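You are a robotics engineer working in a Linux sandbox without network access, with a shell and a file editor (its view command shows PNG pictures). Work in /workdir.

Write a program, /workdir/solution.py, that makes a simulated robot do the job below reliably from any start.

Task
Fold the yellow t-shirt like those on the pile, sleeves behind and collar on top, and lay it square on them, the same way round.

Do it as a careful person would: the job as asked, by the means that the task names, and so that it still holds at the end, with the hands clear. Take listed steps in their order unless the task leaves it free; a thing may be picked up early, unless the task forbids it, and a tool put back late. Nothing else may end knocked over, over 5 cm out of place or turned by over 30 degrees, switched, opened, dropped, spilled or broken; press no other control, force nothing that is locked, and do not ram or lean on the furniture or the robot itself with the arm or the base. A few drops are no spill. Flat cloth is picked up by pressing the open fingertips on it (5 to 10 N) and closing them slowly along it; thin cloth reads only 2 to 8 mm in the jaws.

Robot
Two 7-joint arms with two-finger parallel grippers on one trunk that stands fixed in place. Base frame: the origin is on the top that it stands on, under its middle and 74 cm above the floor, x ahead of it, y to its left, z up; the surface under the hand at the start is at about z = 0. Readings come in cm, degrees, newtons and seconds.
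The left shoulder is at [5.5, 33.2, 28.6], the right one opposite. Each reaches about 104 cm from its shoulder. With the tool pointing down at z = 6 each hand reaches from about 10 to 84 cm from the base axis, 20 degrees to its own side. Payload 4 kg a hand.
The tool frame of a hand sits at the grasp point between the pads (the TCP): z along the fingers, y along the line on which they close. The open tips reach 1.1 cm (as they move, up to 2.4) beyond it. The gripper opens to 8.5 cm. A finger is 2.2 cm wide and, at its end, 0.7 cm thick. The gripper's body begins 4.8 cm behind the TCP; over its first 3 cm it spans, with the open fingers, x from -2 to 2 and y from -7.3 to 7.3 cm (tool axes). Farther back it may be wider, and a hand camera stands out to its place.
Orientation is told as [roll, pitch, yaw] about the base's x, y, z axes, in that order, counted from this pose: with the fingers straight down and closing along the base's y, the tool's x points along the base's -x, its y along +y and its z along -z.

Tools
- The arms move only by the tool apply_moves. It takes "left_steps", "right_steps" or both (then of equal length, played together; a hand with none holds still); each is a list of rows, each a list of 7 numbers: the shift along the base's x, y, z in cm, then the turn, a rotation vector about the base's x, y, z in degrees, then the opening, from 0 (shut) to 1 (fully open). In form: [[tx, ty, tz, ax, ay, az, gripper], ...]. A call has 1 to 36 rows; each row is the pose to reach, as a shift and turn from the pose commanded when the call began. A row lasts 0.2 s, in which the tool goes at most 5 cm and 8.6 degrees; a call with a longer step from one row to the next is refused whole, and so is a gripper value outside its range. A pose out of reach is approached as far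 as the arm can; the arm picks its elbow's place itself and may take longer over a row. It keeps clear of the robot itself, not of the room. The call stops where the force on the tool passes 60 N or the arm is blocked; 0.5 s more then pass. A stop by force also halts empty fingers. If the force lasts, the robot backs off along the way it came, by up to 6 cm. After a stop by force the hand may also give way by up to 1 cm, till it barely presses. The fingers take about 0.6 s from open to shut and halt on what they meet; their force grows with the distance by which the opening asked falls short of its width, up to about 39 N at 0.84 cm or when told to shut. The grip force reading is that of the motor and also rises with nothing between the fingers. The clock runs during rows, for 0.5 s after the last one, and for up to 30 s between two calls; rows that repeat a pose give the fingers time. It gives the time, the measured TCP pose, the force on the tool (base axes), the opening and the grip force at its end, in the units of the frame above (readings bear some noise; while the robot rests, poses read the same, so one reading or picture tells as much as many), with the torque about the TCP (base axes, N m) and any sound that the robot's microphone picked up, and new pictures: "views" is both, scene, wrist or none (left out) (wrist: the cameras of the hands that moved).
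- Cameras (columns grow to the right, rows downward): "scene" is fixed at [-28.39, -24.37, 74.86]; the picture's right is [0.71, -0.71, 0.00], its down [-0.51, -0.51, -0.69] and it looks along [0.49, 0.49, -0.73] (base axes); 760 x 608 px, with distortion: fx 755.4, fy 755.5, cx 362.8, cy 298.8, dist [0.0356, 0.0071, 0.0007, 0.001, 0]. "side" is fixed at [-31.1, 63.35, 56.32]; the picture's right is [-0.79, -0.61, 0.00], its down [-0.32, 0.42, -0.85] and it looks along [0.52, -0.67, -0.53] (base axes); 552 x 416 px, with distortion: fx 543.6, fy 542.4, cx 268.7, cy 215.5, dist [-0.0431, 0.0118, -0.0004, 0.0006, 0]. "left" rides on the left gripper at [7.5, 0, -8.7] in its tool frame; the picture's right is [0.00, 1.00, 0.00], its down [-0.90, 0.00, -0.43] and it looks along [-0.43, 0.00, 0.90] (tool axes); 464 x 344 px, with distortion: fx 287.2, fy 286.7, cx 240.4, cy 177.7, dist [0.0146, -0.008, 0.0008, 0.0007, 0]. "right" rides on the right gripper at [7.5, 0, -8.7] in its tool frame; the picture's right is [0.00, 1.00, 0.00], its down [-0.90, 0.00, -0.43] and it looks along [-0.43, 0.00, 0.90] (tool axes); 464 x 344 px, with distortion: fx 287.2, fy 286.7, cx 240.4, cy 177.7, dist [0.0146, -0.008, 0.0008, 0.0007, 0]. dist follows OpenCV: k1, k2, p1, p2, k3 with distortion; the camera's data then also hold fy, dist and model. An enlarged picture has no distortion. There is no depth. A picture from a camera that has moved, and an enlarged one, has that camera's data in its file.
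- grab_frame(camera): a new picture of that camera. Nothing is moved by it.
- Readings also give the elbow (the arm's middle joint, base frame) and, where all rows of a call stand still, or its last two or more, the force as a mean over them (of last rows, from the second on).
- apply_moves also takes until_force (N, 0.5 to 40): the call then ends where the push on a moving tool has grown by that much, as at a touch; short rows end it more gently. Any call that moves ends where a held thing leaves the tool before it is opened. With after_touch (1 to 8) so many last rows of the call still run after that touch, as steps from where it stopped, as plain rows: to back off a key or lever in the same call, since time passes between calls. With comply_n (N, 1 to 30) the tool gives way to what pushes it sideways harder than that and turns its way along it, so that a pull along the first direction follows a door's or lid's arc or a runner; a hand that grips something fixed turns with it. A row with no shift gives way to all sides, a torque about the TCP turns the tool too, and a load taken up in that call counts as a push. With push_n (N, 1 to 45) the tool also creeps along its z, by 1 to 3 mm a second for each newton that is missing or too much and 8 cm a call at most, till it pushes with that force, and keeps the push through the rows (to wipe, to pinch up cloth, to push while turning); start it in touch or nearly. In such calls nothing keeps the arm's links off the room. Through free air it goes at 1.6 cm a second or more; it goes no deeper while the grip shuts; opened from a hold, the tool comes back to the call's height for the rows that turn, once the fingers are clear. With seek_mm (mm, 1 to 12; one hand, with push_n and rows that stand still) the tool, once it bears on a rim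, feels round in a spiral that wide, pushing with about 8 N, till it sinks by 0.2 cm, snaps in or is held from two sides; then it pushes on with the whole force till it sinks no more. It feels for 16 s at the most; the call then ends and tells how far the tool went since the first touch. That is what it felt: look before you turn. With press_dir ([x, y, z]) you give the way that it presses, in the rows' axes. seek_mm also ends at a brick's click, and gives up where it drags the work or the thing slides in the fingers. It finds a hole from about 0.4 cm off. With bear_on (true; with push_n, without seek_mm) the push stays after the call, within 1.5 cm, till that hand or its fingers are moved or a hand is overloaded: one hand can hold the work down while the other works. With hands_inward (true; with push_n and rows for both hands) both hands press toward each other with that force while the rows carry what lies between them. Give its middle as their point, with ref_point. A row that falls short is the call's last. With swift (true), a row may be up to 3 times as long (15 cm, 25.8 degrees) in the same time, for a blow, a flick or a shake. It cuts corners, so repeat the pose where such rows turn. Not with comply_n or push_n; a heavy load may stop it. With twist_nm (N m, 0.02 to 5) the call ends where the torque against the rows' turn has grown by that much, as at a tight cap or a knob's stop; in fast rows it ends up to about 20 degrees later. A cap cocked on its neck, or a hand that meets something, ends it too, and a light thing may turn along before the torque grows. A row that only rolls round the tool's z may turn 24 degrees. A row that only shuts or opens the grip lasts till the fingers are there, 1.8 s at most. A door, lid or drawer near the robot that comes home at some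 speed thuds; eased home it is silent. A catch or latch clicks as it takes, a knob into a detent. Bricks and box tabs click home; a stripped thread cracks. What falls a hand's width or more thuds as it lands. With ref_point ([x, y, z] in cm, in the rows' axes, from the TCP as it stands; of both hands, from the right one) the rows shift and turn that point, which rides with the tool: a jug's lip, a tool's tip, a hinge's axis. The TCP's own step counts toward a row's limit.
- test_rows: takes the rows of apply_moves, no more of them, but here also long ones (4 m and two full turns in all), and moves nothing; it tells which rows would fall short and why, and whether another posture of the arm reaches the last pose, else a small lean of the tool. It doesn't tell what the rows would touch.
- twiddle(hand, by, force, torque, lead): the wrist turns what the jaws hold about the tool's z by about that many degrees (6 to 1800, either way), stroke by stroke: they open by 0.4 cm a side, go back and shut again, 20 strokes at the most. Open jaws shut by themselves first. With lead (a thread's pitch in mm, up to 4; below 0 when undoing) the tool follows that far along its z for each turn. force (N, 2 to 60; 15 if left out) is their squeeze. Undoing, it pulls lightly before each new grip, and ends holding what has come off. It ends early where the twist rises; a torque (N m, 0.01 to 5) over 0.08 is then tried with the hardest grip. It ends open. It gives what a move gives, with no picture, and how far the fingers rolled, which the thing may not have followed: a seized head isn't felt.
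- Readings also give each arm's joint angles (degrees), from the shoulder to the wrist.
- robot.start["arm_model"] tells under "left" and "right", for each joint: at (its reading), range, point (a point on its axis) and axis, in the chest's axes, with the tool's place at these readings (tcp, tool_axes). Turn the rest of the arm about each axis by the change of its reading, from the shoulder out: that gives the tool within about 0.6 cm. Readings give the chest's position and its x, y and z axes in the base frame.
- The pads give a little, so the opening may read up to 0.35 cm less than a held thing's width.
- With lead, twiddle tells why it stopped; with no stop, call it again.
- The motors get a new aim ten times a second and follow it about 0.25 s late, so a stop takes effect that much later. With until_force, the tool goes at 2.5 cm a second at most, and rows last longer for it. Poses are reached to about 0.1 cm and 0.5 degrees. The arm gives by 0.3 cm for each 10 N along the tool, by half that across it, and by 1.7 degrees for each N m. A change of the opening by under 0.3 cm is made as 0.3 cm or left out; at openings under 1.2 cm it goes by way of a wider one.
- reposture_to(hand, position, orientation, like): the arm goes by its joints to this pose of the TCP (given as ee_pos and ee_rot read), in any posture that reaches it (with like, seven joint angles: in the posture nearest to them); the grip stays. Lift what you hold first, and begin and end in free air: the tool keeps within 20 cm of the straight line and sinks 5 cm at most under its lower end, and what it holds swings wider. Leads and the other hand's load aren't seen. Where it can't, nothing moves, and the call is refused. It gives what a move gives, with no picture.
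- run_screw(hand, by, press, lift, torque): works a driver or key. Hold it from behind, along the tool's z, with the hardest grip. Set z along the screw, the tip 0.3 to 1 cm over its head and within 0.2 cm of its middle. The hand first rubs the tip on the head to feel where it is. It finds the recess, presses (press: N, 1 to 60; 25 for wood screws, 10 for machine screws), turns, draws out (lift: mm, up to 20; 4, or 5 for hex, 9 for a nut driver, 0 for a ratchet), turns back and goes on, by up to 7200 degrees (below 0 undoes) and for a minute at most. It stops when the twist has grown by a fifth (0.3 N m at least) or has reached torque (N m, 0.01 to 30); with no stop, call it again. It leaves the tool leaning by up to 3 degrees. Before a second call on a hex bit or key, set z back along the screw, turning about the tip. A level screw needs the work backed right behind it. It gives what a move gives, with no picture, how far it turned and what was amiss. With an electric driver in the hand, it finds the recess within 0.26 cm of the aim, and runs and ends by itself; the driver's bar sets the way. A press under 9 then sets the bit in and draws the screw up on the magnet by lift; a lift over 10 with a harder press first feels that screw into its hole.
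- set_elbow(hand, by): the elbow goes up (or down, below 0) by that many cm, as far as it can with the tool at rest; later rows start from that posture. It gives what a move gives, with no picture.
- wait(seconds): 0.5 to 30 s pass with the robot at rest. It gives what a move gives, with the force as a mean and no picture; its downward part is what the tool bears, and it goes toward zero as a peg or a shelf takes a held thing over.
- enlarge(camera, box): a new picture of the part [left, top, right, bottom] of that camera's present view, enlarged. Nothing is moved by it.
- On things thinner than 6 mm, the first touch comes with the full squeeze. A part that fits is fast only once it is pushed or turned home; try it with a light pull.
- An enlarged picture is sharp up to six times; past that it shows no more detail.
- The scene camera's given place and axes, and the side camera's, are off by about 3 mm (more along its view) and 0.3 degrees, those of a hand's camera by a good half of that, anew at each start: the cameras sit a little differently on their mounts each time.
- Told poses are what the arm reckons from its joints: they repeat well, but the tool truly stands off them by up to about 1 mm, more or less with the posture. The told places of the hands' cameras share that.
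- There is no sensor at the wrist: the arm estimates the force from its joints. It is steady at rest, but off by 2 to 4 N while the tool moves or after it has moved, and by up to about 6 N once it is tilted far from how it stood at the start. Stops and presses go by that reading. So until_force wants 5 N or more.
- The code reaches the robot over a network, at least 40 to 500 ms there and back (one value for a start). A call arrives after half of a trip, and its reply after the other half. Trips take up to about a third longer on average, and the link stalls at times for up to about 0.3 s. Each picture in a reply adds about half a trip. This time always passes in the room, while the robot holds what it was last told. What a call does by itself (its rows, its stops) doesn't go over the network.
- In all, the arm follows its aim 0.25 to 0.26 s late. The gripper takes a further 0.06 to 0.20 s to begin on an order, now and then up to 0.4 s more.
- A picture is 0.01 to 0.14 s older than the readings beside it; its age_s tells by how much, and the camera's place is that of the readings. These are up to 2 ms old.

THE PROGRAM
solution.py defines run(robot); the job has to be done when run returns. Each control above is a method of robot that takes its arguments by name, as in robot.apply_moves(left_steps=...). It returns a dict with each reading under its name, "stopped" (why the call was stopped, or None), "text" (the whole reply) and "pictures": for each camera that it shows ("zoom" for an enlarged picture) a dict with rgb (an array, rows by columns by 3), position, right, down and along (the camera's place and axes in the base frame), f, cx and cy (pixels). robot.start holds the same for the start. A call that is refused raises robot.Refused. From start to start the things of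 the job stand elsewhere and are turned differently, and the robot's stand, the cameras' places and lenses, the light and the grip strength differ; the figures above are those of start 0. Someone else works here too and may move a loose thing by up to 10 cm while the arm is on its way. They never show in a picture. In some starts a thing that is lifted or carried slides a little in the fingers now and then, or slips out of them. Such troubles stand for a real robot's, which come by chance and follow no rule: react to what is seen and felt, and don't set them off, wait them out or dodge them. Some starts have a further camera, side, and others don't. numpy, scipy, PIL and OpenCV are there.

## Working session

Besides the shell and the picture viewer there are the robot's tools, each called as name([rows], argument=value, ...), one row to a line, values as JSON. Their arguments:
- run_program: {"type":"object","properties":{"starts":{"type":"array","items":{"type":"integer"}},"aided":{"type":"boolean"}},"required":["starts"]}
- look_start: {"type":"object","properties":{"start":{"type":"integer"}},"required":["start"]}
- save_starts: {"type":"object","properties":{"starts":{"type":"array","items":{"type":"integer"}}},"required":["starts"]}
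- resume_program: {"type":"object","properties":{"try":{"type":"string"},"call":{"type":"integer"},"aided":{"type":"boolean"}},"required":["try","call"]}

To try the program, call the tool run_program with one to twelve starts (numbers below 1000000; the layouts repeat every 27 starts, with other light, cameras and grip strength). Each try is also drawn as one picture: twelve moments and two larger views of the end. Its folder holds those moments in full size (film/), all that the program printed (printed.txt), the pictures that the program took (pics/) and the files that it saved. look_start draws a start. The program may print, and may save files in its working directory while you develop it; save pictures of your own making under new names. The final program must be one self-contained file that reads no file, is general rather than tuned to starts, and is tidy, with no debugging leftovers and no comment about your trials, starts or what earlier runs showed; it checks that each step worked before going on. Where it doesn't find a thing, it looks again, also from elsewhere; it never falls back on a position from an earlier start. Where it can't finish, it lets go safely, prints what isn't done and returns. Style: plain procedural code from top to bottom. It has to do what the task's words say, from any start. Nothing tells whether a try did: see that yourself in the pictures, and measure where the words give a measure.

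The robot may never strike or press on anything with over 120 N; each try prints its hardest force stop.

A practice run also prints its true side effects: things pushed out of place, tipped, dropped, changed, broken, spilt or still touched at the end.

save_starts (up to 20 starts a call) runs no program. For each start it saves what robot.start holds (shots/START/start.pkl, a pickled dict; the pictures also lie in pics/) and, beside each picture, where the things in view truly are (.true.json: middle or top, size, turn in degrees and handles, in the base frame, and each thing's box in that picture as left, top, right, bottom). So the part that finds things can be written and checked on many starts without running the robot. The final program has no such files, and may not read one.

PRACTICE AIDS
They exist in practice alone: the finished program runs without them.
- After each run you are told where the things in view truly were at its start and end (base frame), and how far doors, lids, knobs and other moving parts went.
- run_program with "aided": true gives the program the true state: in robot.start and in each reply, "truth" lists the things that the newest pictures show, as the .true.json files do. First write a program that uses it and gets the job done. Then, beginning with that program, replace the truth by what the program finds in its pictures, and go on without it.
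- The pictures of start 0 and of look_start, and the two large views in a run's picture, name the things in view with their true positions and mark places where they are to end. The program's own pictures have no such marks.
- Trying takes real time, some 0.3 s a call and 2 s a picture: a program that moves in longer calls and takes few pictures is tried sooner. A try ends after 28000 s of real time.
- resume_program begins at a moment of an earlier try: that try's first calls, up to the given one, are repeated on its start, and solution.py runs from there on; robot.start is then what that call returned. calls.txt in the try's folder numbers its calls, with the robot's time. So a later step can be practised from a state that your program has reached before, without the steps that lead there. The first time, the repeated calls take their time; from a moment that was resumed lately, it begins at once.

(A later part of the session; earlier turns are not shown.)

```bash
cd /workdir; cat dev/job.py
```

```text
from plans import *

# ---------------------------------------------------------------- looking

def ring(centre, radius, height=0.0):
    return at_height(centre + np.r_[[(0, 0)], radius * toward(np.arange(0, 360, 45))], height)


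def survey():
    """Look all round for the wall and the table's edges; gives the rough places of the shirt and the pile."""
    robot, own = now["robot"], []
    first = [seen_by(camera, robot.start) for camera in robot.start["pictures"]]
    set_fingers(HANDS, AJAR)
    body = np.concatenate([room["posts"]] + [np.c_[balls(hand, joints_now(hand)), RADII] for hand in HANDS])
    normals = toward(np.arange(0, 360, 22.5))
    room["walls"] = (normals, (body[:, :2] @ normals.T + body[:, 3:]).max(0) + 4)    # till the wall is known, the arms stay drawn in
    for ways, lead in (((45, 315, 225, 135), 2.5), ((90, 0, 270, 180), 1.2)):
        for way in ways:
            own += look_at(at_height([far * toward(way + aside) for far in (15, 30, 45, 60) for aside in range(-40, 41, 20)], 0), 66, 0.1)
        wall = find_wall(first + own, lead)
        if wall:
            break
    else:
        raise Trouble("the wall behind the table doesn't show")
    room["walls"] = (wall[0][None], np.array([wall[1]]))
    note('wall', [], round(heading(wall[0])), wall[1], np.round(now['dbg']))
    yellow, light, blind = map_table(own)
    for _ in range(3):
        note('survey', [], len(blind), blind.mean(0).round() if len(blind) else 0, peak_of(yellow), peak_of(light))
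        if len(blind) > 120:
            own += look_at(at_height(blind[::len(blind) // 20], 0), 55, 0.2)
            yellow, light, blind = map_table(own)
    return peak_of(yellow), peak_of(light)


def find_pile(guess):
    """Measure the pile from a picture and, the first time, its height by touch."""
    used, top = [], room.get("pile", {}).get("top")
    for radius in (15, 15, 24, 32):
        pictures = look_at(ring(guess, radius, 3), min(2.4 * radius, 55), used=used)
        used += pictures
        pile = pictures and pile_outline(pictures[0], guess, (top or 4) - 0.9)
        if pile and top is None:
            room["pile"] = dict(pile, top=4)
            top = press_on({"path": at_height([pile["middle"]] * 2, [6, 4]), "closing": heading(pile["way"]), "press": 0.8, "fussy": 1}, 5)
            pile = pile_outline(pictures[0], pile["middle"], top - 0.9)
        if pile and np.linalg.norm(pile["middle"] - guess) < radius - 9:
            room["pile"] = dict(pile, top=top)
            note('pile', [], pile['middle'].round(1), round(heading(pile['way']), 1), pile['size'].round(1), round(top, 2), now.get('Wh'))
            return
        guess = pile["middle"] if pile else guess
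    raise Trouble("the pile doesn't show")


def find_shirt(expected, way, height, used=()):
    """The shirt as it lies now, looked for round the expected points and then farther afield; `way` is about that of its collar."""
    used, centre = list(used), (expected.min(0) + expected.max(0)) / 2
    for attempt in range(5):
        rim = expected[(expected @ toward(np.arange(0, 360, 30)).T).argmax(0)]
        rim = rim + (3 + 2 * attempt) * unit(rim - centre)
        targets = at_height(np.r_[rim, (rim + centre) / 2], 0)
        distance = 14 + 1.4 * np.linalg.norm(rim - centre, axis=1).max()
        pictures = look_at(targets, distance, used=used)
        shirt = pictures and shirt_in(pictures, centre, height)
        if shirt and 25 < len(shirt["hidden"]) and np.linalg.norm(shirt["area"].mean(0) - centre) < 8:
            pictures += look_at(np.r_[targets, at_height(shirt["hidden"][::len(shirt["hidden"]) // 24], 0)], distance, used=used + pictures)
            shirt = shirt_in(pictures, centre, height)
        used += pictures
        if shirt:
            slant = np.linalg.norm(pictures[0]["position"][:2] - shirt["area"].mean(0)) / pictures[0]["position"][2]
            note('shirt', [], len(pictures), shirt['area'].mean(0).round(1), round(len(shirt['area']) * CELL ** 2), 'hidden', len(shirt['hidden']), 'slant', round(slant, 2))
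            if (len(shirt["hidden"]) <= 25 + 25 * attempt) and slant < 0.5 + 0.15 * attempt:
                keep('look', dict(shirt, way=way, pictures=pictures))  # DEBUG
                return dict(shirt, way=way, pictures=used)
            expected = shirt["outline"]
            centre = (expected.min(0) + expected.max(0)) / 2
        else:
            expected = centre + (expected - centre) * 1.4
    raise Trouble("the shirt doesn't show whole")


# ---------------------------------------------------------------- handling cloth

def pinch_and_path(grip):
    """The goals that bring the open fingers down on a grip, and those along its path, with its pause for the cloth to hang still."""
    down = [fingertips_at(grip["path"][0] + z * UP, grip["tools"][0], grip.get("opening", AJAR)) for z in (3, 1.2, 0)]
    return down, [fingertips_at(tip, tool, grip.get("press", 0)) for k, (tip, tool) in enumerate(zip(grip["path"], grip["tools"]))
                  for _ in range(6 if k == grip.get("pause") else 1)]


def approach(choices):
    """Bring the hands over the easiest of the choices of grips that the arms get through; gives the plan."""
    for attempt in range(5):
        cost, plan = easiest(choices)
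        note('plan', [], round(cost, 1), {h: (np.round(p['path'][0], 1).tolist(), np.round(p['tools'][0][:, 2], 2).tolist(), round(heading(p['tools'][0][:, 1]) - p['closing']) % 180) for h, p in (plan or {}).items()})
        if plan is None:
            raise Trouble("the hands can't reach")
        goals = {hand: grip["joints"] for hand, grip in plan.items()}
        if len(plan) == 1:
            (hand, grip), = plan.items()
            goals[OTHER[hand]] = out_of_the_way(OTHER[hand], grip["bodies"])
        if take_postures(goals):
            if shortfall({hand: sum(pinch_and_path(grip), []) for hand, grip in plan.items()}) < 0.5 + attempt:
                return plan
            now["missed"] += [grip["joints"] for grip in plan.values()]
            tried = [id(grip["path"]) for grip in plan.values()]
            choices = [(toll + 15 * (id(grips[0]["path"]) in tried), grips) for toll, grips in choices]
    raise Trouble("the arms find no way to the shirt")


def follow(legs, speed):
    """Move through the goals and tell how many were passed; one goal that an arm just can't reach is left out."""
    done, count = 0, len(next(iter(legs.values())))
    for left_out in (1, 0):
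        if done == count or move({hand: leg[done:] for hand, leg in legs.items()}, speed):
            return count
        done += sum(np.linalg.norm([goal[0] - aim_now(hand)[0] for goal in leg[done:]], axis=1) for hand, leg in legs.items()).argmin()
        if now["reply"]["stopped"]:
            break
        done += left_out
    return done


def withdraw(wipes):
    """Open the hands a little, stroke the pinched cloth flat by the given shifts, and lift them clear."""
    legs = {}
    for hand, wipe in wipes.items():
        tcp, tool = aim_now(hand)
        opening = max(AJAR, now[hand]["opening"])
        tcp = tcp + (low_edge(tool, opening) - low_edge(tool, now[hand]["opening"])) * UP
        end = tcp + at_height(wipe, 0.6)
        legs[hand] = [(tcp, tool, opening), (tcp + at_height(0.6 * wipe, 0.1), tool, opening), (end, tool, opening),
                      (end + 2 * UP, tool, opening), (end + max(HOVER + 3.5 - end[2], 6) * UP, tool, AJAR)]
    follow(legs, 3)


def holding(plan):
    """Whether the jaws are as far apart as the layers of each grip keep them."""
    return all(grip.get("thickness", 0.06) < now["reply"][hand + "_opening"] < 1.6 for hand, grip in plan.items())


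def carry(choices, shirt):
    """Pinch the shirt, take it along the grips' paths and let go; tells whether that was done. What slips on the way is put back."""
    if time.time() - now['t0'] > 4200: raise Trouble('too slow')  # DEBUG
    plan = approach(choices)
    hand = next(iter(plan))
    if has_moved(shirt, seen_by(hand, now["robot"].grab_frame(camera=hand)), plan[hand]["path"][0, :2]):
        return False
    legs = {hand: pinch_and_path(grip)[1] for hand, grip in plan.items()}
    move({hand: pinch_and_path(grip)[0] for hand, grip in plan.items()}, 2.5)
    move({hand: [(aim_now(hand)[0] + 0.08 * UP, aim_now(hand)[1], 0)] for hand in plan})
    count = len(legs[hand]) - 1
    #FINAL done = follow({hand: leg[1:] for hand, leg in legs.items()}, 3.5) if holding(plan) else 0
    done = (filmed if now.get("film") else follow)({hand: leg[1:] for hand, leg in legs.items()}, 3.5) if holding(plan) else 0  # DEBUG
    if count - 2 <= done < count:
        done += follow({hand: leg[done + 1:] for hand, leg in legs.items()}, 3.5)
    if 0 < done < count:
        follow({hand: leg[done:0:-1] + [(leg[0][0] + UP, *leg[0][1:])] for hand, leg in legs.items()}, 3.5)
    withdraw({hand: grip["wipe"] if "wipe" in grip and done == count else np.zeros(2) for hand, grip in plan.items()})
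    note('carried', [], done == count, done, count)
    return done == count


def press_on(grip, force):
    """Set the open fingertips down on something and, along the grip's path, slide it; gives the height of the touch."""
    (hand, grip), = approach([(0, [grip])]).items()
    start, tool, opening = grip["path"][0], grip["tools"][0], grip["press"]
    move({hand: [fingertips_at(at_height(start[:2], 6.5), tool, opening)]})
    table_level = fingertips_at(at_height(start[:2], 0), tool, opening)
    move({hand: [table_level]}, 1, until_force=force)
    height = now["reply"][hand + "_ee_pos"][2] - table_level[0][2]
    if np.ptp(grip["path"][:, :2], axis=0).any() or np.any(grip.get("spin", 0)):
        follow({hand: [fingertips_at(at_height(tip[:2], height - 0.05), tool, opening) for tip, tool in zip(grip["path"][1:], grip["tools"][1:])]}, 2.5)
    withdraw({hand: np.zeros(2)})
    return height


def within_reach(shirt, choices_of, bearable, fixed_end):
    """Slide the shirt, if its grips cost more than is bearable, to where both hands can do them; gives the shirt as it then lies."""
    for attempt in range(6):
        cost = easiest(choices_of(shirt))[0]
        note('reach', [], round(cost, 1))
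        if cost < bearable + 12 * attempt:
            break
        route = plan_slide(shirt, choices_of, fixed_end)
        if route is None or np.abs(route[-1] - route[0]).max() < 1:
            break
        for count in range(len(route), 1, -1):
            grip = {"path": at_height(route[:count, :2], 1.0), "spin": route[:count, 2], "closing": 0, "press": 0.8, "fussy": 1}
            if plan_grips([grip])[0] < 15 + 2 * count:
                break
        press_on(grip, 7)
        shirt = slid(shirt, route[count - 1])
        shirt = find_shirt(shirt["outline"], shirt["way"], shirt["height"])
    return shirt


# ---------------------------------------------------------------- the steps

def patch(frame, low, high, half):
    return spot(frame, [low, low, high, high], np.array([-1, 1, 1, -1]) * half)


def size_of(shirt):
    along, aside = within(frame_of(shirt), shirt["area"])
    return np.percentile(along, 99.9), np.ptp(np.percentile(aside, (0.1, 99.9)))


def sleeve_tips(shirt, frame):
    """The middles of the outermost ends to the left and to the right."""
    aside = within(frame, shirt["area"])[1]
    return np.array([shirt["area"][side * aside > (side * aside).max() - 1.6].mean(0) for side in SIDES])


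def lay_out(shirt, frame):
    """Take the shirt by its sleeves and lay it out face down; its collar part is then still doubled over."""
    def choices_of(shirt):
        sleeves = sleeves_in_heap(shirt) if size_of(shirt)[1] < 1.5 * SPAN else None
        return lay_choices(frame, *sleeves or (sleeve_tips(shirt, frame_of(shirt)), [heading(shirt["way"]) + 90] * 2))

    for _ in range(4):
        if size_of(shirt)[1] < 1.5 * SPAN and sleeves_in_heap(shirt) is None:
            shirt = find_shirt(shirt["outline"], shirt["way"], shirt["height"], shirt["pictures"])
        shirt = within_reach(shirt, choices_of, 16, fixed_end=True)
        note('=== lay', [], now.get('cuff'))
        held = carry(choices_of(shirt), shirt)
        shirt = find_shirt(np.r_[patch(frame, 0, SLEEVE_LINE, BODY), patch(frame, 26, 29, SPAN)] if held else shirt["outline"], frame[1], 0.5)
        length, width = size_of(shirt)
        note('laid', [], round(length, 1), round(width, 1), 'print', round(len(shirt['print']) * CELL ** 2), np.round(within(frame, frame_of(shirt)[0]), 1))
        if width > 1.75 * SPAN and length > SLEEVE_LINE - 4:
            return shirt
    raise Trouble("the shirt isn't laid out")


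def spread(shirt, place):
    """Open the doubled collar part; where there is no room for the swing, draw the shirt back first."""
    for _ in range(4):
        frame = frame_of(shirt)
        drag = np.clip(within(place, frame[0])[0], 5.5, 11)
        note('=== spread', [], np.round(within(place, frame[0]), 1), round(wrapped(heading(frame[1]) - heading(place[1]))))
        choices = spread_choices(shirt, frame, drag)
        carry(choices if easiest(choices)[1] else pull_choices(shirt, frame, -4), shirt)
        shirt = find_shirt(np.r_[patch(frame, -drag, LENGTH - drag, BODY), patch(frame, 22 - drag, 32 - drag, SPAN)], frame[1], 0.4)
        ends = ends_at(shirt, frame_of(shirt), np.arange(-12, 13, 2))[:, 0]
        if np.median(ends) > SLEEVE_LINE + 3 or ends[4:-4].mean() > ends[[0, -1]].max() + 2:        # longer now, or the collar stands out
            return shirt
    raise Trouble("the shirt isn't spread")


def shoulders_lack(shirt):
    """By how much the shirt is too short at its two shoulders."""
    return SHOULDER - ends_at(shirt, frame_of(shirt), 9 * SIDES)[:, 0]


def smooth(shirt, place):
    """Take out pleats and tucks, which show in the outline, by drawing the shirt to and fro about its place."""
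    for attempt in range(5):
        frame, lack = frame_of(shirt), shoulders_lack(shirt)
        short = lack.mean() > 1 + attempt / 2 or lack.max() > 2.2 + attempt / 2
        tucked = neck_of(shirt, frame) is None or attempt > 0 and lack.max() > 3 + attempt / 2
        ahead = within(place, frame[0])[0]
        note('spread size', [], np.round(size_of(shirt), 1), lack.round(1), neck_of(shirt, frame) is not None, 'ahead', round(ahead, 1))
        lengths = [-6] * bool(tucked and ahead > -2 or ahead > 5)
        lengths += [max(lack.mean() + 1.2, -ahead, tucked * (6 - ahead))] * bool(tucked and ahead < 4 or short or ahead < -2.5)
        lengths = [length for length in lengths if easiest(pull_choices(shirt, frame, length), 40 + 10 * max(lack.mean(), 1))[1]]
        if not lengths:
            break
        note('=== pull', [], round(lengths[0], 1))
        carry(pull_choices(shirt, frame, lengths[0]), shirt)
        shirt = find_shirt(np.r_[shirt["outline"], shirt["outline"] + lengths[0] * frame[1]], frame[1], 0.4)
    return shirt


def flatten(shirt, laid, place):
    """Lay the crumpled shirt out flat and face down, once more if it comes out short or shows its print."""
    for _ in range(2):
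        shirt = smooth(spread(lay_out(shirt, laid), place), place)
        note('flat size', [], np.round(size_of(shirt), 1), shoulders_lack(shirt).round(1))
        if shoulders_lack(shirt).max() < 6.5 and len(shirt["print"]) * CELL ** 2 < 25:
            return shirt
    raise Trouble("the shirt doesn't lie smooth and face down")


def middle_line(shirt, side, half):
    """The frame through the middles of hem and collar; the hem's is `half` in from the edge opposite to the side."""
    frame = frame_of(shirt)
    edge = np.median(edges_at(shirt, frame, np.arange(2, 9))[:, int(side > 0)])
    frame = (spot(frame, 0, edge + side * half), frame[1])
    neck = neck_of(shirt, frame)
    note('neck', [], neck is not None and np.round(within(frame, neck), 1))
    return frame if neck is None else (frame[0], unit(neck - frame[0]))


def fold_sides(shirt):
    """Fold each side in, with its sleeve; where the hands can't do that together, they do it one after the other."""
    widths, half = FOLD_AT, np.ptp(np.median(edges_at(shirt, frame_of(shirt), np.arange(2, 9)), axis=0)) / 2
    for side in SIDES[np.argsort(off_pile(sleeve_tips(shirt, frame_of(shirt))))]:
        for attempt in range(5):
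            frame = middle_line(shirt, side, half)
            reached = side * edges_at(shirt, frame, np.arange(2, 33, 2))[:, int(side < 0)]
            choices = side_choices(shirt, frame, side, widths)
            if attempt: note('reached', [], reached.round(1))  # DEBUG
            if not choices:
                break
            if attempt == 4:
                raise Trouble("a side isn't folded in")
            note('=== side', [], side, np.round(widths, 1), len(choices[0][1]))
            held = carry(choices, shirt)
            shirt = find_shirt(shirt["outline"][side * within(frame, shirt["outline"])[1] < (12 if held else SPAN + 5)], frame[1], 0.6)
        half = np.median(reached[:4])
        widths = FOLD_AT + np.clip(FOLD_AT - [np.median(reached[9:]), half], -2, (2, 0)) / 2
    return shirt


def fold_in_half(shirt):
    """Fold the hem up to the shoulders."""
    for _ in range(3):
        shirt = within_reach(shirt, lambda shirt: half_choices(shirt, frame_of(shirt)), 100, fixed_end=False)
        frame = frame_of(shirt)
        note('=== half', [], np.round(size_of(shirt), 1), np.ptp(edges_at(shirt, frame, np.arange(2, 33, 3)), axis=1).round(1))
        held = carry(half_choices(shirt, frame), shirt)
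        shirt = find_shirt(patch(frame, LENGTH / 2 - 1 if held else 0, LENGTH + 1, 10), frame[1], 1.2)
        note('stack', [], np.round(size_of(shirt), 1))
        if size_of(shirt)[0] < 0.7 * LENGTH:
            return shirt
    raise Trouble("the shirt isn't folded in half")


def misfit(shirt):
    """How far the shirt reaches beyond the pile at the collar, at the foot, to the left and to the right, and by how many degrees it is turned."""
    pile = room["pile"]
    along, aside = within((pile["middle"], pile["way"]), shirt["area"])
    beyond = np.percentile([along, -along, aside, -aside], 99.5, axis=1) - np.repeat(pile["size"], 2) / 2
    return beyond, wrapped(heading(frame_of(shirt)[1]) - heading(pile["way"]))


def sticking_out(shirt):
    """The largest step in the folded shirt's sides, as where a lower layer peeps out."""
    edges = edges_at(shirt, frame_of(shirt), np.arange(2, size_of(shirt)[0] - 3, 0.5))
    return np.abs(edges[4:] - edges[:-4]).max()


def put_on_pile(shirt):
    """Turn the folded shirt face up onto the pile, and lay it anew while it isn't square on it."""
    def choices_of(shirt):
        frame, pile, length = frame_of(shirt), room["pile"], size_of(shirt)[0]
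        turn_over = off_pile(shirt["area"].mean(0)) > 0
        length = np.clip(length + 1.5 * turn_over, 19.5, 21.5)        # the pinch draws the upper layer out a little
        inset = 1 + 0.5 * bool(misses) if turn_over else max(misfit(shirt)[0][1] + 0.7, 1)        # on the pile, the pinch has to lie within its edge
        end = (spot((pile["middle"] + shift, pile["way"]), inset - 1 - length / 2, 0), pile["way"])
        edges = edges_at(shirt, frame, [2, 3, 4]).mean(0)
        asides = edges.mean() + SIDES * max(np.ptp(edges) / 2 - 2.2, 5.6)
        pinches = spot(frame, ends_at(shirt, frame, asides)[:, 1] + inset, asides)
        return [(toll, [dict(grip, thickness=0.06 if misses > 1 else 0.35) for grip in pile_grips(frame[1], pinches, 1.03 * asides, end, turn_over, lean_over)])
                for toll, lean_over in ((0, 15), (2 if turn_over else 10, 5))]

    shift, layings, misses = np.zeros(2), 0, 0
    while misses < 4:
        if off_pile(shirt["area"].mean(0)) > 0:
            shirt = within_reach(shirt, choices_of, 16, fixed_end=True)
            find_pile(room["pile"]["middle"])
        elif easiest(choices_of(shirt))[1] is None:
            break
        note('=== transfer', [], np.round(size_of(shirt), 1))
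        held, pile = carry(choices_of(shirt), shirt), room["pile"]
        shirt = find_shirt(ring(pile["middle"], 13)[:, :2] if held else shirt["outline"], pile["way"] if held else shirt["way"], 1.0)
        if not held or off_pile(shirt["area"].mean(0)) > 0:
            misses += 1
            continue
        beyond, askew = misfit(shirt)
        note('RESULT', [], beyond.round(1), round(askew), np.round(size_of(shirt), 1), 'out', round(sticking_out(shirt), 1))
        if np.abs(beyond).max() < 2.2 and np.abs(beyond[::2] + beyond[1::2]).max() < 2.5 and abs(askew) < 6.5 and sticking_out(shirt) < 1.5:
            return
        offset = spot((0, pile["way"]), beyond[0] - beyond[1], beyond[2] - beyond[3]) / 2
        layings += 1
        if layings == 3 or np.linalg.norm(offset) < 0.5 and abs(askew) < 3 and layings == 2:
            break
        shift, misses = shift - 0.7 * offset, 0
    raise Trouble("the folded shirt isn't square on the pile")


def let_go():
    """Open the hands and lift those that are low."""
    for hand in HANDS:
        if aim_now(hand)[0][2] < HOVER or now[hand]["opening"] < AJAR:
            withdraw({hand: np.zeros(2)})


def run(robot):
    now.update(robot=robot, reply=robot.start)
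    read_arms(robot.start)
    try:
        heap, pile = survey()
        find_pile(pile)
        chart_reach()
        #FINAL laid, place = choose_frame()
        laid, place = cached_frame(choose_frame)  # DEBUG
        note('place', [], spot(place, LENGTH / 2, 0).round(), round(heading(place[1])), round(within(place, laid[0])[0], 1), [round(easiest(g)[0]) for g in usual_steps(place, within(place, laid[0])[0])])
        shirt = find_shirt(ring(heap, 12)[:, :2], place[1], 1.2)
        shirt = flatten(shirt, laid, place)
        shirt = fold_sides(shirt)
        shirt = fold_in_half(shirt)
        put_on_pile(shirt)
    except (Trouble, robot.Refused) as trouble:
        let_go()
        print("Not done:", trouble)
        note('TROUBLE', [], trouble)
    except Exception:  # DEBUG
        note('CRASH', [], traceback.format_exc()[-900:])  # DEBUG
```

```bash
cd /workdir; cat dev/plans.py
```

```text
from see import *

# ---------------------------------------------------------------- the grips of each step

LENGTH = 38.5                          # of the spread shirt, from hem to collar
SHOULDER = 35.8                        # from the hem to the shoulder, 9 cm from the middle
BODY = 14.0                            # half its width
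SPAN = 22.0                            # half its width over the sleeves
SLEEVE_LINE = 26.0                     # from the hem to where the shirt doubles over when it hangs by its sleeves
FOLD_AT = np.array([8.9, 6.6])         # from the middle to a side fold, at the sleeve and at the hem
SIDES = np.array([1, -1])              # left and right, looking toward the collar


def can_pinch(points):
    """Whether places lie far enough from the edges of the pile and the table for a pinch."""
    return (np.abs(off_pile(points) - 0.5) > 3) & (free_around(points) > 2)


def over_pile(path):
    """A path that is raised where it begins on the pile or passes it."""
    path[0, 2] += ground(path[0, :2])
    path[1:, 2] = np.maximum(path[1:, 2], 0.8 + room["pile"]["top"] * np.clip((5.2 - off_pile(path[1:, :2])) / 2.5, 0, 1))
    return path


def arc(start, end, height, last):
    angles = np.linspace(0, np.pi, 7)
    return over_pile(at_height(start + (end - start) * (1 - np.cos(angles))[:, None] / 2, 0.1 + last * angles / np.pi + height * np.sin(angles)))


def lay_choices(frame, tips, closings):
    """Hang the shirt up by its sleeves, then draw it out on the table with its hem at the frame."""
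    def grip(side, tip, closing, ahead, span):
        places = spot(frame, ahead + np.array([-1.5, -2.5, 10.5, 24.5]), side * np.array([span, span, SPAN, SPAN]))
        places = np.r_[tip + np.array([0, 0.2, 0.5])[:, None] * (places[0] - side * 4 * across(frame[1]) - tip), places]
        return {"path": over_pile(at_height(places, [0.1, 9, 20, 33, 27.5, 14, 1.6])), "closing": closing, "fussy": 3, "pause": 3}

    return [(toll, [grip(*each, ahead, span) for each in zip(SIDES, tips, closings)])
            for toll, ahead, span in ((0, 0, SPAN), (8, 0, SPAN - 2.5), (14, 3, SPAN), (22, 3, SPAN - 2.5))]


def spread_choices(shirt, frame, drag):
    """Swing the hem over, so that the collar part falls open, and draw it back."""
    reach = min(np.median(ends_at(shirt, frame, np.arange(-12, 13, 2))[:, 0]), SLEEVE_LINE + 1)
    corners, choices = np.median(edges_at(shirt, frame, np.arange(2, 6)), axis=0), []
    for toll, insets, swing, short in ((0, (2, 2), 114, 0), (4, (2, 2), 103, 0), (5, (4.5, 4.5), 114, 0), (9, (4.5, 4.5), 103, 0),
                                       (18, (3, 7), 100, 0), (18, (7, 3), 100, 0), (28, (6, 6), 95, 3)):
        angles, asides = np.radians(np.linspace(0, swing, 6)[1:]), corners - insets * SIDES
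        along = np.r_[0, reach - 1.2 - (reach - 3.8) * np.cos(angles), reach - 1.2, np.array([15, 3.5, -3, -5]) + np.array([0.5, 0.8, 1, 1]) * (6 - drag + short)]
        heights = np.r_[0.1, (reach - 3.8) * np.sin(angles), reach + 2, reach + 0.7, 13, 4.5, 0.8]
        choices.append((toll, [{"path": over_pile(at_height(pinch + along[:, None] * frame[1], heights)), "closing": heading(frame[1]), "fussy": 24,
                                "wipe": -2 * frame[1]} for pinch in spot(frame, ends_at(shirt, frame, asides)[:, 1] + 0.6, asides)]))
    return choices


def pull_choices(shirt, frame, length):
    """Draw the shoulders or, with a length below 0, the hem along the table. The shoulders go up on the way, so that pleats hang out."""
    way, choices = np.sign(length) * frame[1], []
    for toll, rise in ((0, 1), (12, 0.7), (30, 0)) if length > 0 else ((0, 0),):
        along = np.r_[0.2, 0.7 - rise * np.array([5, 12, 19]), abs(length) + 0.2 - rise * np.array([11, 3.5, 0]), abs(length) + 1.2]
        heights = np.r_[0.1, 2.6 + rise * np.array([7, 15, 23, 15, 7, 0]), 0.8]
        for more, aside in zip((0, 6, 6), (9, 12, 7) if length > 0 else (12, 9, 7)):
            edges = spot(frame, ends_at(shirt, frame, aside * SIDES)[:, int(length < 0)], aside * SIDES)
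            if free_around(edges + length * frame[1]).min() > 0:
                choices.append((toll + more, [{"path": over_pile(at_height(edge + (along[:, None] - 1) * way, heights)), "closing": heading(way),
                                               "fussy": 8, "wipe": 1.5 * way, "pause": 3} for edge in edges]))
    return choices


def side_choices(shirt, frame, side, widths):
    """Turn over the sleeve and the hem's corner, whichever lie beyond the folds at the given distances from the middle; no choices if neither does."""
    along, aside = within(frame, shirt["area"])
    edges = np.array([(side * aside[part]).max() for part in (along > 15, along < 12)])
    needed = np.flatnonzero(edges - widths > 2.4)
    inner = shirt["area"][(cKDTree(shirt["outline"]).query(shirt["area"])[0] > 0.5) & can_pinch(shirt["area"])]
    along, aside = within(frame, inner)
    aside, inward, choices = side * aside, -side * across(frame[1]), []
    for toll, sleeve_in, corner_up in ((0, 0, 0), (8, 2.5, 0), (8, 0, 3.5), (18, 4.5, 3.5), (25, 0, 7)) if len(needed) else ():
        sleeve = (along > 15) & (aside < aside[along > 15].max() - sleeve_in + 0.01)
        sleeve &= aside > aside[sleeve].max() - 0.8
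        sleeve = np.flatnonzero(sleeve)[np.argsort(along[sleeve])[sleeve.sum() // 2]]
        corner = np.where(along < 12, aside - 0.8 * np.abs(along - 1.6 - corner_up), -NEVER).argmax()
        toll += 4 * max(edges[1] - 1.5 - aside[corner], 0) + max(along[corner] - 3 - corner_up, 0)
        pinches, travels = inner[[sleeve, corner]], np.maximum(2 * (aside[[sleeve, corner]] - widths - 1.1), 3)
        choices.append((toll, [{"path": arc(pinches[k], pinches[k] + travels[k] * inward, 0.45 * travels[k] + 0.3, (1.3, 0.8)[k]),
                                "closing": heading(inward), "fussy": 50, "wipe": 3.5 * inward} for k in needed]))
    return choices + [(toll + 55, grips[:1]) for toll, grips in choices[:2] if len(grips) == 2]        # else the sleeve alone, to begin with


def half_choices(shirt, frame):
    """Turn the hem over onto the shoulders."""
    edges, middle, choices = edges_at(shirt, frame, [1.5, 2.5]).mean(0), np.median(edges_at(shirt, frame, np.arange(24, 33)), axis=0).mean(), []
    neck = min(ends_at(shirt, frame, middle + np.arange(-6, 7))[:, 0].mean(), LENGTH - 1)
    for toll, nearest, height in ((0, 4.6, 15.5), (8, 5.6, 15.5), (18, 5.6, 11)):
        offsets = SIDES * max(np.ptp(edges) / 2 - 2.4, nearest)
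        pinches = spot(frame, ends_at(shirt, frame, edges.mean() + offsets)[:, 1] + 1, edges.mean() + offsets)
        choices.append((toll, [{"path": arc(pinch, end, height, 1.5), "closing": heading(frame[1]), "fussy": 50, "wipe": 3.5 * frame[1]}
                               for pinch, end in zip(pinches, spot(frame, neck - 4.4, middle + 1.03 * offsets))]))
    return choices


def pile_grips(way, pinches, offsets, end, turn_over, lean_over):
    """Lift the folded shirt by the edge from which it reaches along `way`, going that way by `lean_over`, and lay that edge at the frame `end`."""
    spin = wrapped(heading(-end[1] if turn_over else end[1]) - heading(way))
    middle = np.mean(pinches - offsets[:, None] * across(way), axis=0) + lean_over * way
    shares = np.linspace(0, 1, 3 + int(max(np.linalg.norm(spot(end, 23, 0) - middle) / 8, abs(spin) / 25)))
    top, base, grips = room["pile"]["top"], ground(pinches.mean(0) + 9 * way), []
    for pinch, offset in zip(pinches, offsets):
        lift = at_height(pinch + np.array([0, 0.33, 0.8])[:, None] * lean_over * way, base + np.array([0.3, 11, 19]))
        flight = middle + shares[:, None] * (spot(end, 23, 0) - middle) + offset * across(toward(heading(way) + spin * shares))
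        landing = at_height(spot(end, [22.5, 18, 12, 7.3, 3.9], -offset if turn_over else offset), top + np.array([18.4, 16, 12, 7, 1.3]))
        grips.append({"path": np.r_[lift, at_height(flight, top + 24), landing], "closing": heading(way), "fussy": 200, "opening": 0.5,
                      "spin": spin * np.r_[0, 0, 0, shares, np.ones(5)], "wipe": -3 * end[1], "pause": len(shares) + 2})
    return grips


def easiest(choices, limit=NEVER / 2):
    """Of several sets of grips, each with a toll, the cost and the plan of the one that costs least."""
    best = (NEVER, None)
    for toll, grips in choices:
        cost, plan = plan_grips(grips, min(best[0], limit) - toll)
        best = min(best, (cost + toll, plan), key=lambda pair: pair[0])
    return best


# ---------------------------------------------------------------- choosing where to work

def chart_reach():
    """Note for each hand how well it can work at each place, on the table and above it."""
    steps = np.arange(-MAP, MAP, 3.0)
    places = np.stack(np.meshgrid(steps, steps, [0.0, 15.0, 30.0], indexing="ij"), -1)
    leans = np.r_[[(0, 0)], 15 * toward(np.arange(0, 360, 90)), 30 * toward(np.arange(0, 360, 60))]
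    for hand in HANDS:
        outward = places - now[hand]["model"]["shoulder"]
        reach = now[hand]["reach"] = np.full(places.shape[:-1], 20.0)
        usable = (free_around(places[..., :2]) > -9) & (np.linalg.norm(outward, axis=-1) < 100)
        for lean in leans:
            toll = (lean ** 2).sum() / 200
            open_cells = usable & (reach > toll + 1)
            tool = leaning(lean, heading(outward[open_cells])[:, None, None] + np.array([90, 180, 270]))
            tcp = places[open_cells][:, None, None] - tip_length(0) * tool[..., 2]
            joints, miss = postures_for(hand, tcp, tool, np.array([[0], [-50], [50]]))
            cost = posture_cost(hand, joints, miss, balls(hand, joints)).min((1, 2))
            reach[open_cells] = np.minimum(reach[open_cells], cost + toll)
        reach += 3 * ndimage.distance_transform_edt(reach >= 20, sampling=(1, 1, 5))


def rough_cost(paths):
    """A quick guess at what two hands' paths (..., hand, point, xyz) cost, whichever hand takes which."""
    cells = np.moveaxis((paths + (MAP, MAP, 0)) / (3, 3, 15), -1, 0)
    reach = np.array([ndimage.map_coordinates(now[hand]["reach"], cells, order=1, mode="nearest") for hand in HANDS])
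    left, right = (reach.max(-1) + reach.mean(-1)) / 2
    shoulders = [now[hand]["model"]["shoulder"][:2] for hand in HANDS]
    costs = []
    for first, second in ((0, 1), (1, 0)):
        tips = paths[..., first, :, :2], paths[..., second, :, :2]
        apart = unit(unit(shoulders[0] - tips[0]) - unit(shoulders[1] - tips[1]))
        crossed = (1 - (apart * unit(tips[0] - tips[1])).sum(-1)).max(-1)
        costs.append(left[..., first] + right[..., second] + 8 * crossed)
    return np.minimum(*costs)


def moved(points, poses, pivot):
    """Points after they were turned about a pivot and brought to poses (x, y, turn); heights stay."""
    ways = toward(poses[..., 2]).reshape(poses.shape[:-1] + (1,) * (points.ndim - 1) + (2,))
    offsets = points[..., :2] - pivot
    places = poses[..., :2].reshape(ways.shape) + offsets[..., :1] * ways + offsets[..., 1:] * across(ways)
    return places if points.shape[-1] == 2 else at_height(places, points[..., 2])


def best_pose(poses, guesses, true_cost):
    """Try the poses with the lowest guessed costs, passing over the neighbours of poor ones, then step on from the best while that pays."""
    def apart(pose):
        return np.linalg.norm(poses[:, :2] - pose[:2], axis=1) + np.abs(poses[:, 2] - pose[2]) / 3 + np.abs(poses[:, 3:] - pose[3:]).sum(1)

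    best, guesses = (NEVER, None), guesses.copy()
    for tried in range(700):
        i = guesses.argmin()
        if guesses[i] >= NEVER or best[0] < NEVER and tried > min(8 + best[0] ** 2 / 50, 200):
            break
        cost = true_cost(poses[i], best[0])
        best = min(best, (cost, poses[i]), key=lambda pair: pair[0])
        guesses += (6 if cost > best[0] + 5 or cost >= NEVER else 1.5) * np.exp(-(apart(poses[i]) / 7) ** 2)
        guesses[i] = NEVER
    steps = np.array([(0, 0, 8, 0), (0, 0, 23, 0), (4, 0, 0, 0), (0, 4, 0, 0), (2, 2, 0, 0), (2, -2, 0, 0)])[:, :poses.shape[1]]
    before = NEVER
    while best[0] < before - 0.5:
        before = best[0]
        for step in np.r_[steps, -steps]:
            i = apart(best[1] + step).argmin()
            if guesses[i] < NEVER:
                guesses[i] = NEVER
                best = min(best, (true_cost(poses[i], best[0]), poses[i]), key=lambda pair: pair[0])
    return best


def usual_shirt(frame, length, half):
    """The shirt as it should lie in a frame, folded to a length and a half width."""
    along, aside = np.meshgrid(np.arange(0, length, 0.4), np.arange(-SPAN, SPAN, 0.4))
    widths = np.minimum(np.interp(along[0], [21, 23.5, 30, 34, LENGTH], [BODY, 18.5, SPAN, 12, 4]), half)
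    rim = np.r_[np.c_[along[0], widths], np.c_[along[0], -widths][::-1], np.c_[np.zeros(60), np.linspace(-widths[0], widths[0], 60)]]
    return {"area": spot(frame, along, aside)[np.abs(aside) < widths], "outline": spot(frame, *rim.T)}


def usual_steps(frame, drag):
    """The choices of grips for all steps on the table, for a shirt that is laid `drag` ahead of the frame and spread into it."""
    laid = (spot(frame, drag, 0), frame[1])
    return [spread_choices(usual_shirt(laid, SLEEVE_LINE, SPAN), laid, drag),
            lay_choices(laid, spot(laid, 7, SIDES * 10), [heading(frame[1])] * 2)[:2],
            half_choices(usual_shirt(frame, LENGTH, FOLD_AT[1]), frame),
            *(side_choices(usual_shirt(frame, LENGTH, SPAN), frame, side, FOLD_AT) for side in SIDES)]


def choose_frame():
    """Where and which way round the shirt can be spread and folded with both hands: its frames when laid and when spread."""
    steps = np.arange(-75.0, 76, 2)
    poses = np.stack(np.meshgrid(steps, steps, np.arange(0.0, 360, 7.5), [6.0, 9.5]), -1).reshape(-1, 4)        # x, y, turn and drag
    poses = poses[bare_around(poses[:, :2]) > 9]
    pivot = np.array([LENGTH / 2, 0])
    strip, flanks, sleeves, shoulders = (np.array([(along, side * aside) for along, aside in half for side in SIDES]) for half in (
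        [(along, 9) for along in range(0, 41, 4)] + [(0, 2), (LENGTH + 2, 2)], [(along, BODY) for along in range(0, 35, 4)],
        [(23, 18), (27, 21), (31, 22), (34, 18)], [(LENGTH - 1, 3), (SHOULDER, 8), (34, 13), (32, 18)]))

    def frame_at(pose, ahead=0):
        return moved(np.array([ahead, 0]), pose, pivot), toward(pose[2])

    def squeeze(poses):
        core, edge, tips, fall = (moved(part, poses, pivot) for part in (strip, flanks, sleeves, shoulders))
        fall = fall + (poses[..., 3:] * toward(poses[..., 2]))[..., None, :]
        return sum(weight * (np.maximum(lack, 0) ** power).sum(-1) for weight, lack, power in (
            (1, 3 - bare_around(core), 2), (1, 2.5 - free_around(edge), 2), (0.5, 2 - free_around(tips), 2), (0.4, 1 - bare_around(fall), 2),
            (2, 3 - off_pile(edge), 1), (3, 6 - off_pile(edge[..., :2, :]), 1), (1, 3.5 - off_pile(tips), 1), (3, 4.5 - off_pile(tips[..., 2:6, :]), 1))) + (poses[..., 3] - 6) / 2

    def true_cost(pose, limit):
        cost = squeeze(pose)
        for choices in sorted(usual_steps(frame_at(pose), pose[3]), key=lambda choices: -rough_cost(paths_of(choices[0][1]))):
            cost += easiest(choices, min(limit + 5 - cost, 95))[0] if cost < NEVER else 0
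        now['dbg'].append((pose, cost))  # DEBUG
        return cost

    poses = poses[np.argsort(squeeze(poses))[:20000]]
    guesses = squeeze(poses)
    for drag in np.unique(poses[:, 3]):
        alike = poses[poses[:, 3] == drag]
        guesses[poses[:, 3] == drag] += sum(rough_cost(moved(paths_of(choices[0][1]), alike - (0, 0, alike[0, 2], 0), alike[0, :2]))
                                            for choices in usual_steps(frame_at(alike[0]), drag))
    now['dbg'] = []; now['guess'] = (poses, guesses, squeeze, true_cost, frame_at)  # DEBUG
    cost, pose = best_pose(poses, guesses, true_cost)
    if cost >= NEVER:
        raise Trouble("there is no room to spread the shirt")
    return frame_at(pose, pose[3]), frame_at(pose)


def slid(shirt, pose):
    """The shirt as it would lie with its middle at a pose."""
    pivot = shirt["area"].mean(0)
    return dict(shirt, way=toward(heading(shirt["way"]) + pose[2]), **{part: moved(shirt[part], pose, pivot) for part in ("area", "outline")})


def plan_slide(shirt, choices_of, fixed_end):
    """Poses (x, y, turn) through which to slide the shirt, to one where its grips can be done; None if there is none."""
    pivot = shirt["area"].mean(0)
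    steps, turns = np.arange(-70.0, 71, 2), np.arange(-195.0, 196, 15)
    poses = np.stack(np.meshgrid(steps + pivot[0] % 2, steps + pivot[1] % 2, turns, indexing="ij"), -1)
    start = np.linalg.norm(poses - (*pivot, 0), axis=-1).argmin()
    cells, poses = np.arange(poses[..., 0].size).reshape(poses.shape[:-1]), poses.reshape(-1, 3)
    spare = bare_around(poses[:, :2])
    spare[spare > 3] = bare_around(moved(shirt["outline"][::10], poses[spare > 3], pivot)).min(-1)
    spare[bare_around(poses[:, :2]) <= 3] = -9
    press = np.moveaxis(at_height(poses[:, :2] + MAP, 0) / 3, -1, 0)
    reach = np.min([ndimage.map_coordinates(now[hand]["reach"], press, order=1, mode="nearest") for hand in HANDS], axis=0)
    toll = 1 + np.maximum(2.5 - spare, 0) ** 3 / 3 + reach / 4
    rows, columns, lengths = [], [], []
    for step in ((1, 0, 0), (0, 1, 0), (1, 1, 0), (1, -1, 0), (0, 0, 1), (1, 0, 1), (1, 0, -1), (0, 1, 1), (0, 1, -1)):
        rows.append(cells[1:-1, 1:-1, 1:-1].ravel())
        columns.append(np.roll(cells, step, (0, 1, 2))[1:-1, 1:-1, 1:-1].ravel())
        lengths.append(np.linalg.norm(step) * (toll[rows[-1]] + toll[columns[-1]]))
    graph = sparse.csr_matrix((np.concatenate(lengths), (np.concatenate(rows), np.concatenate(columns))), (cells.size,) * 2)
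    effort, before = sparse.csgraph.dijkstra(graph, False, start, return_predecessors=True)
    effort = effort / 25 + 2 * np.maximum(2 - spare, 0) ** 2
    goals = np.flatnonzero(effort < effort.min() + 30)
    paths = paths_of(choices_of(shirt)[0][1])
    if fixed_end:
        pinches = moved(paths[:, :1], poses[goals], pivot)
        ends = np.broadcast_to(paths[:, -1:], pinches.shape)
        twist = wrapped(heading(np.diff(pinches, axis=1)) - heading(np.diff(ends, axis=1)))[:, 0, 0]
        effort[goals] += (twist / 50) ** 2 + np.linalg.norm((pinches - ends).mean(1)[:, 0], axis=1) / 7
        guesses = rough_cost(np.concatenate([pinches, ends], 2))
    else:
        guesses = rough_cost(moved(paths, poses[goals], pivot))

    def true_cost(pose, limit):
        cost = effort[np.abs(poses - pose).sum(1).argmin()]
        return cost + easiest(choices_of(slid(shirt, pose)), min(limit + 5 - cost, 80))[0]

    cost, goal = best_pose(poses[goals], effort[goals] + guesses, true_cost)
    if cost >= NEVER:
        return None
    route = [np.abs(poses - goal).sum(1).argmin()]
    while route[-1] != start:
        route.append(before[route[-1]])
    note('slide plan', [], round(cost, 1), round(effort[route[0]], 1), poses[route[-1]].round(), goal.round(), spare[route].min().round(1))
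    route = ndimage.uniform_filter1d(poses[route[::-1]], 3, axis=0, mode="nearest")
    return np.r_[[poses[start]], route[2:-2:2], [goal]]
```

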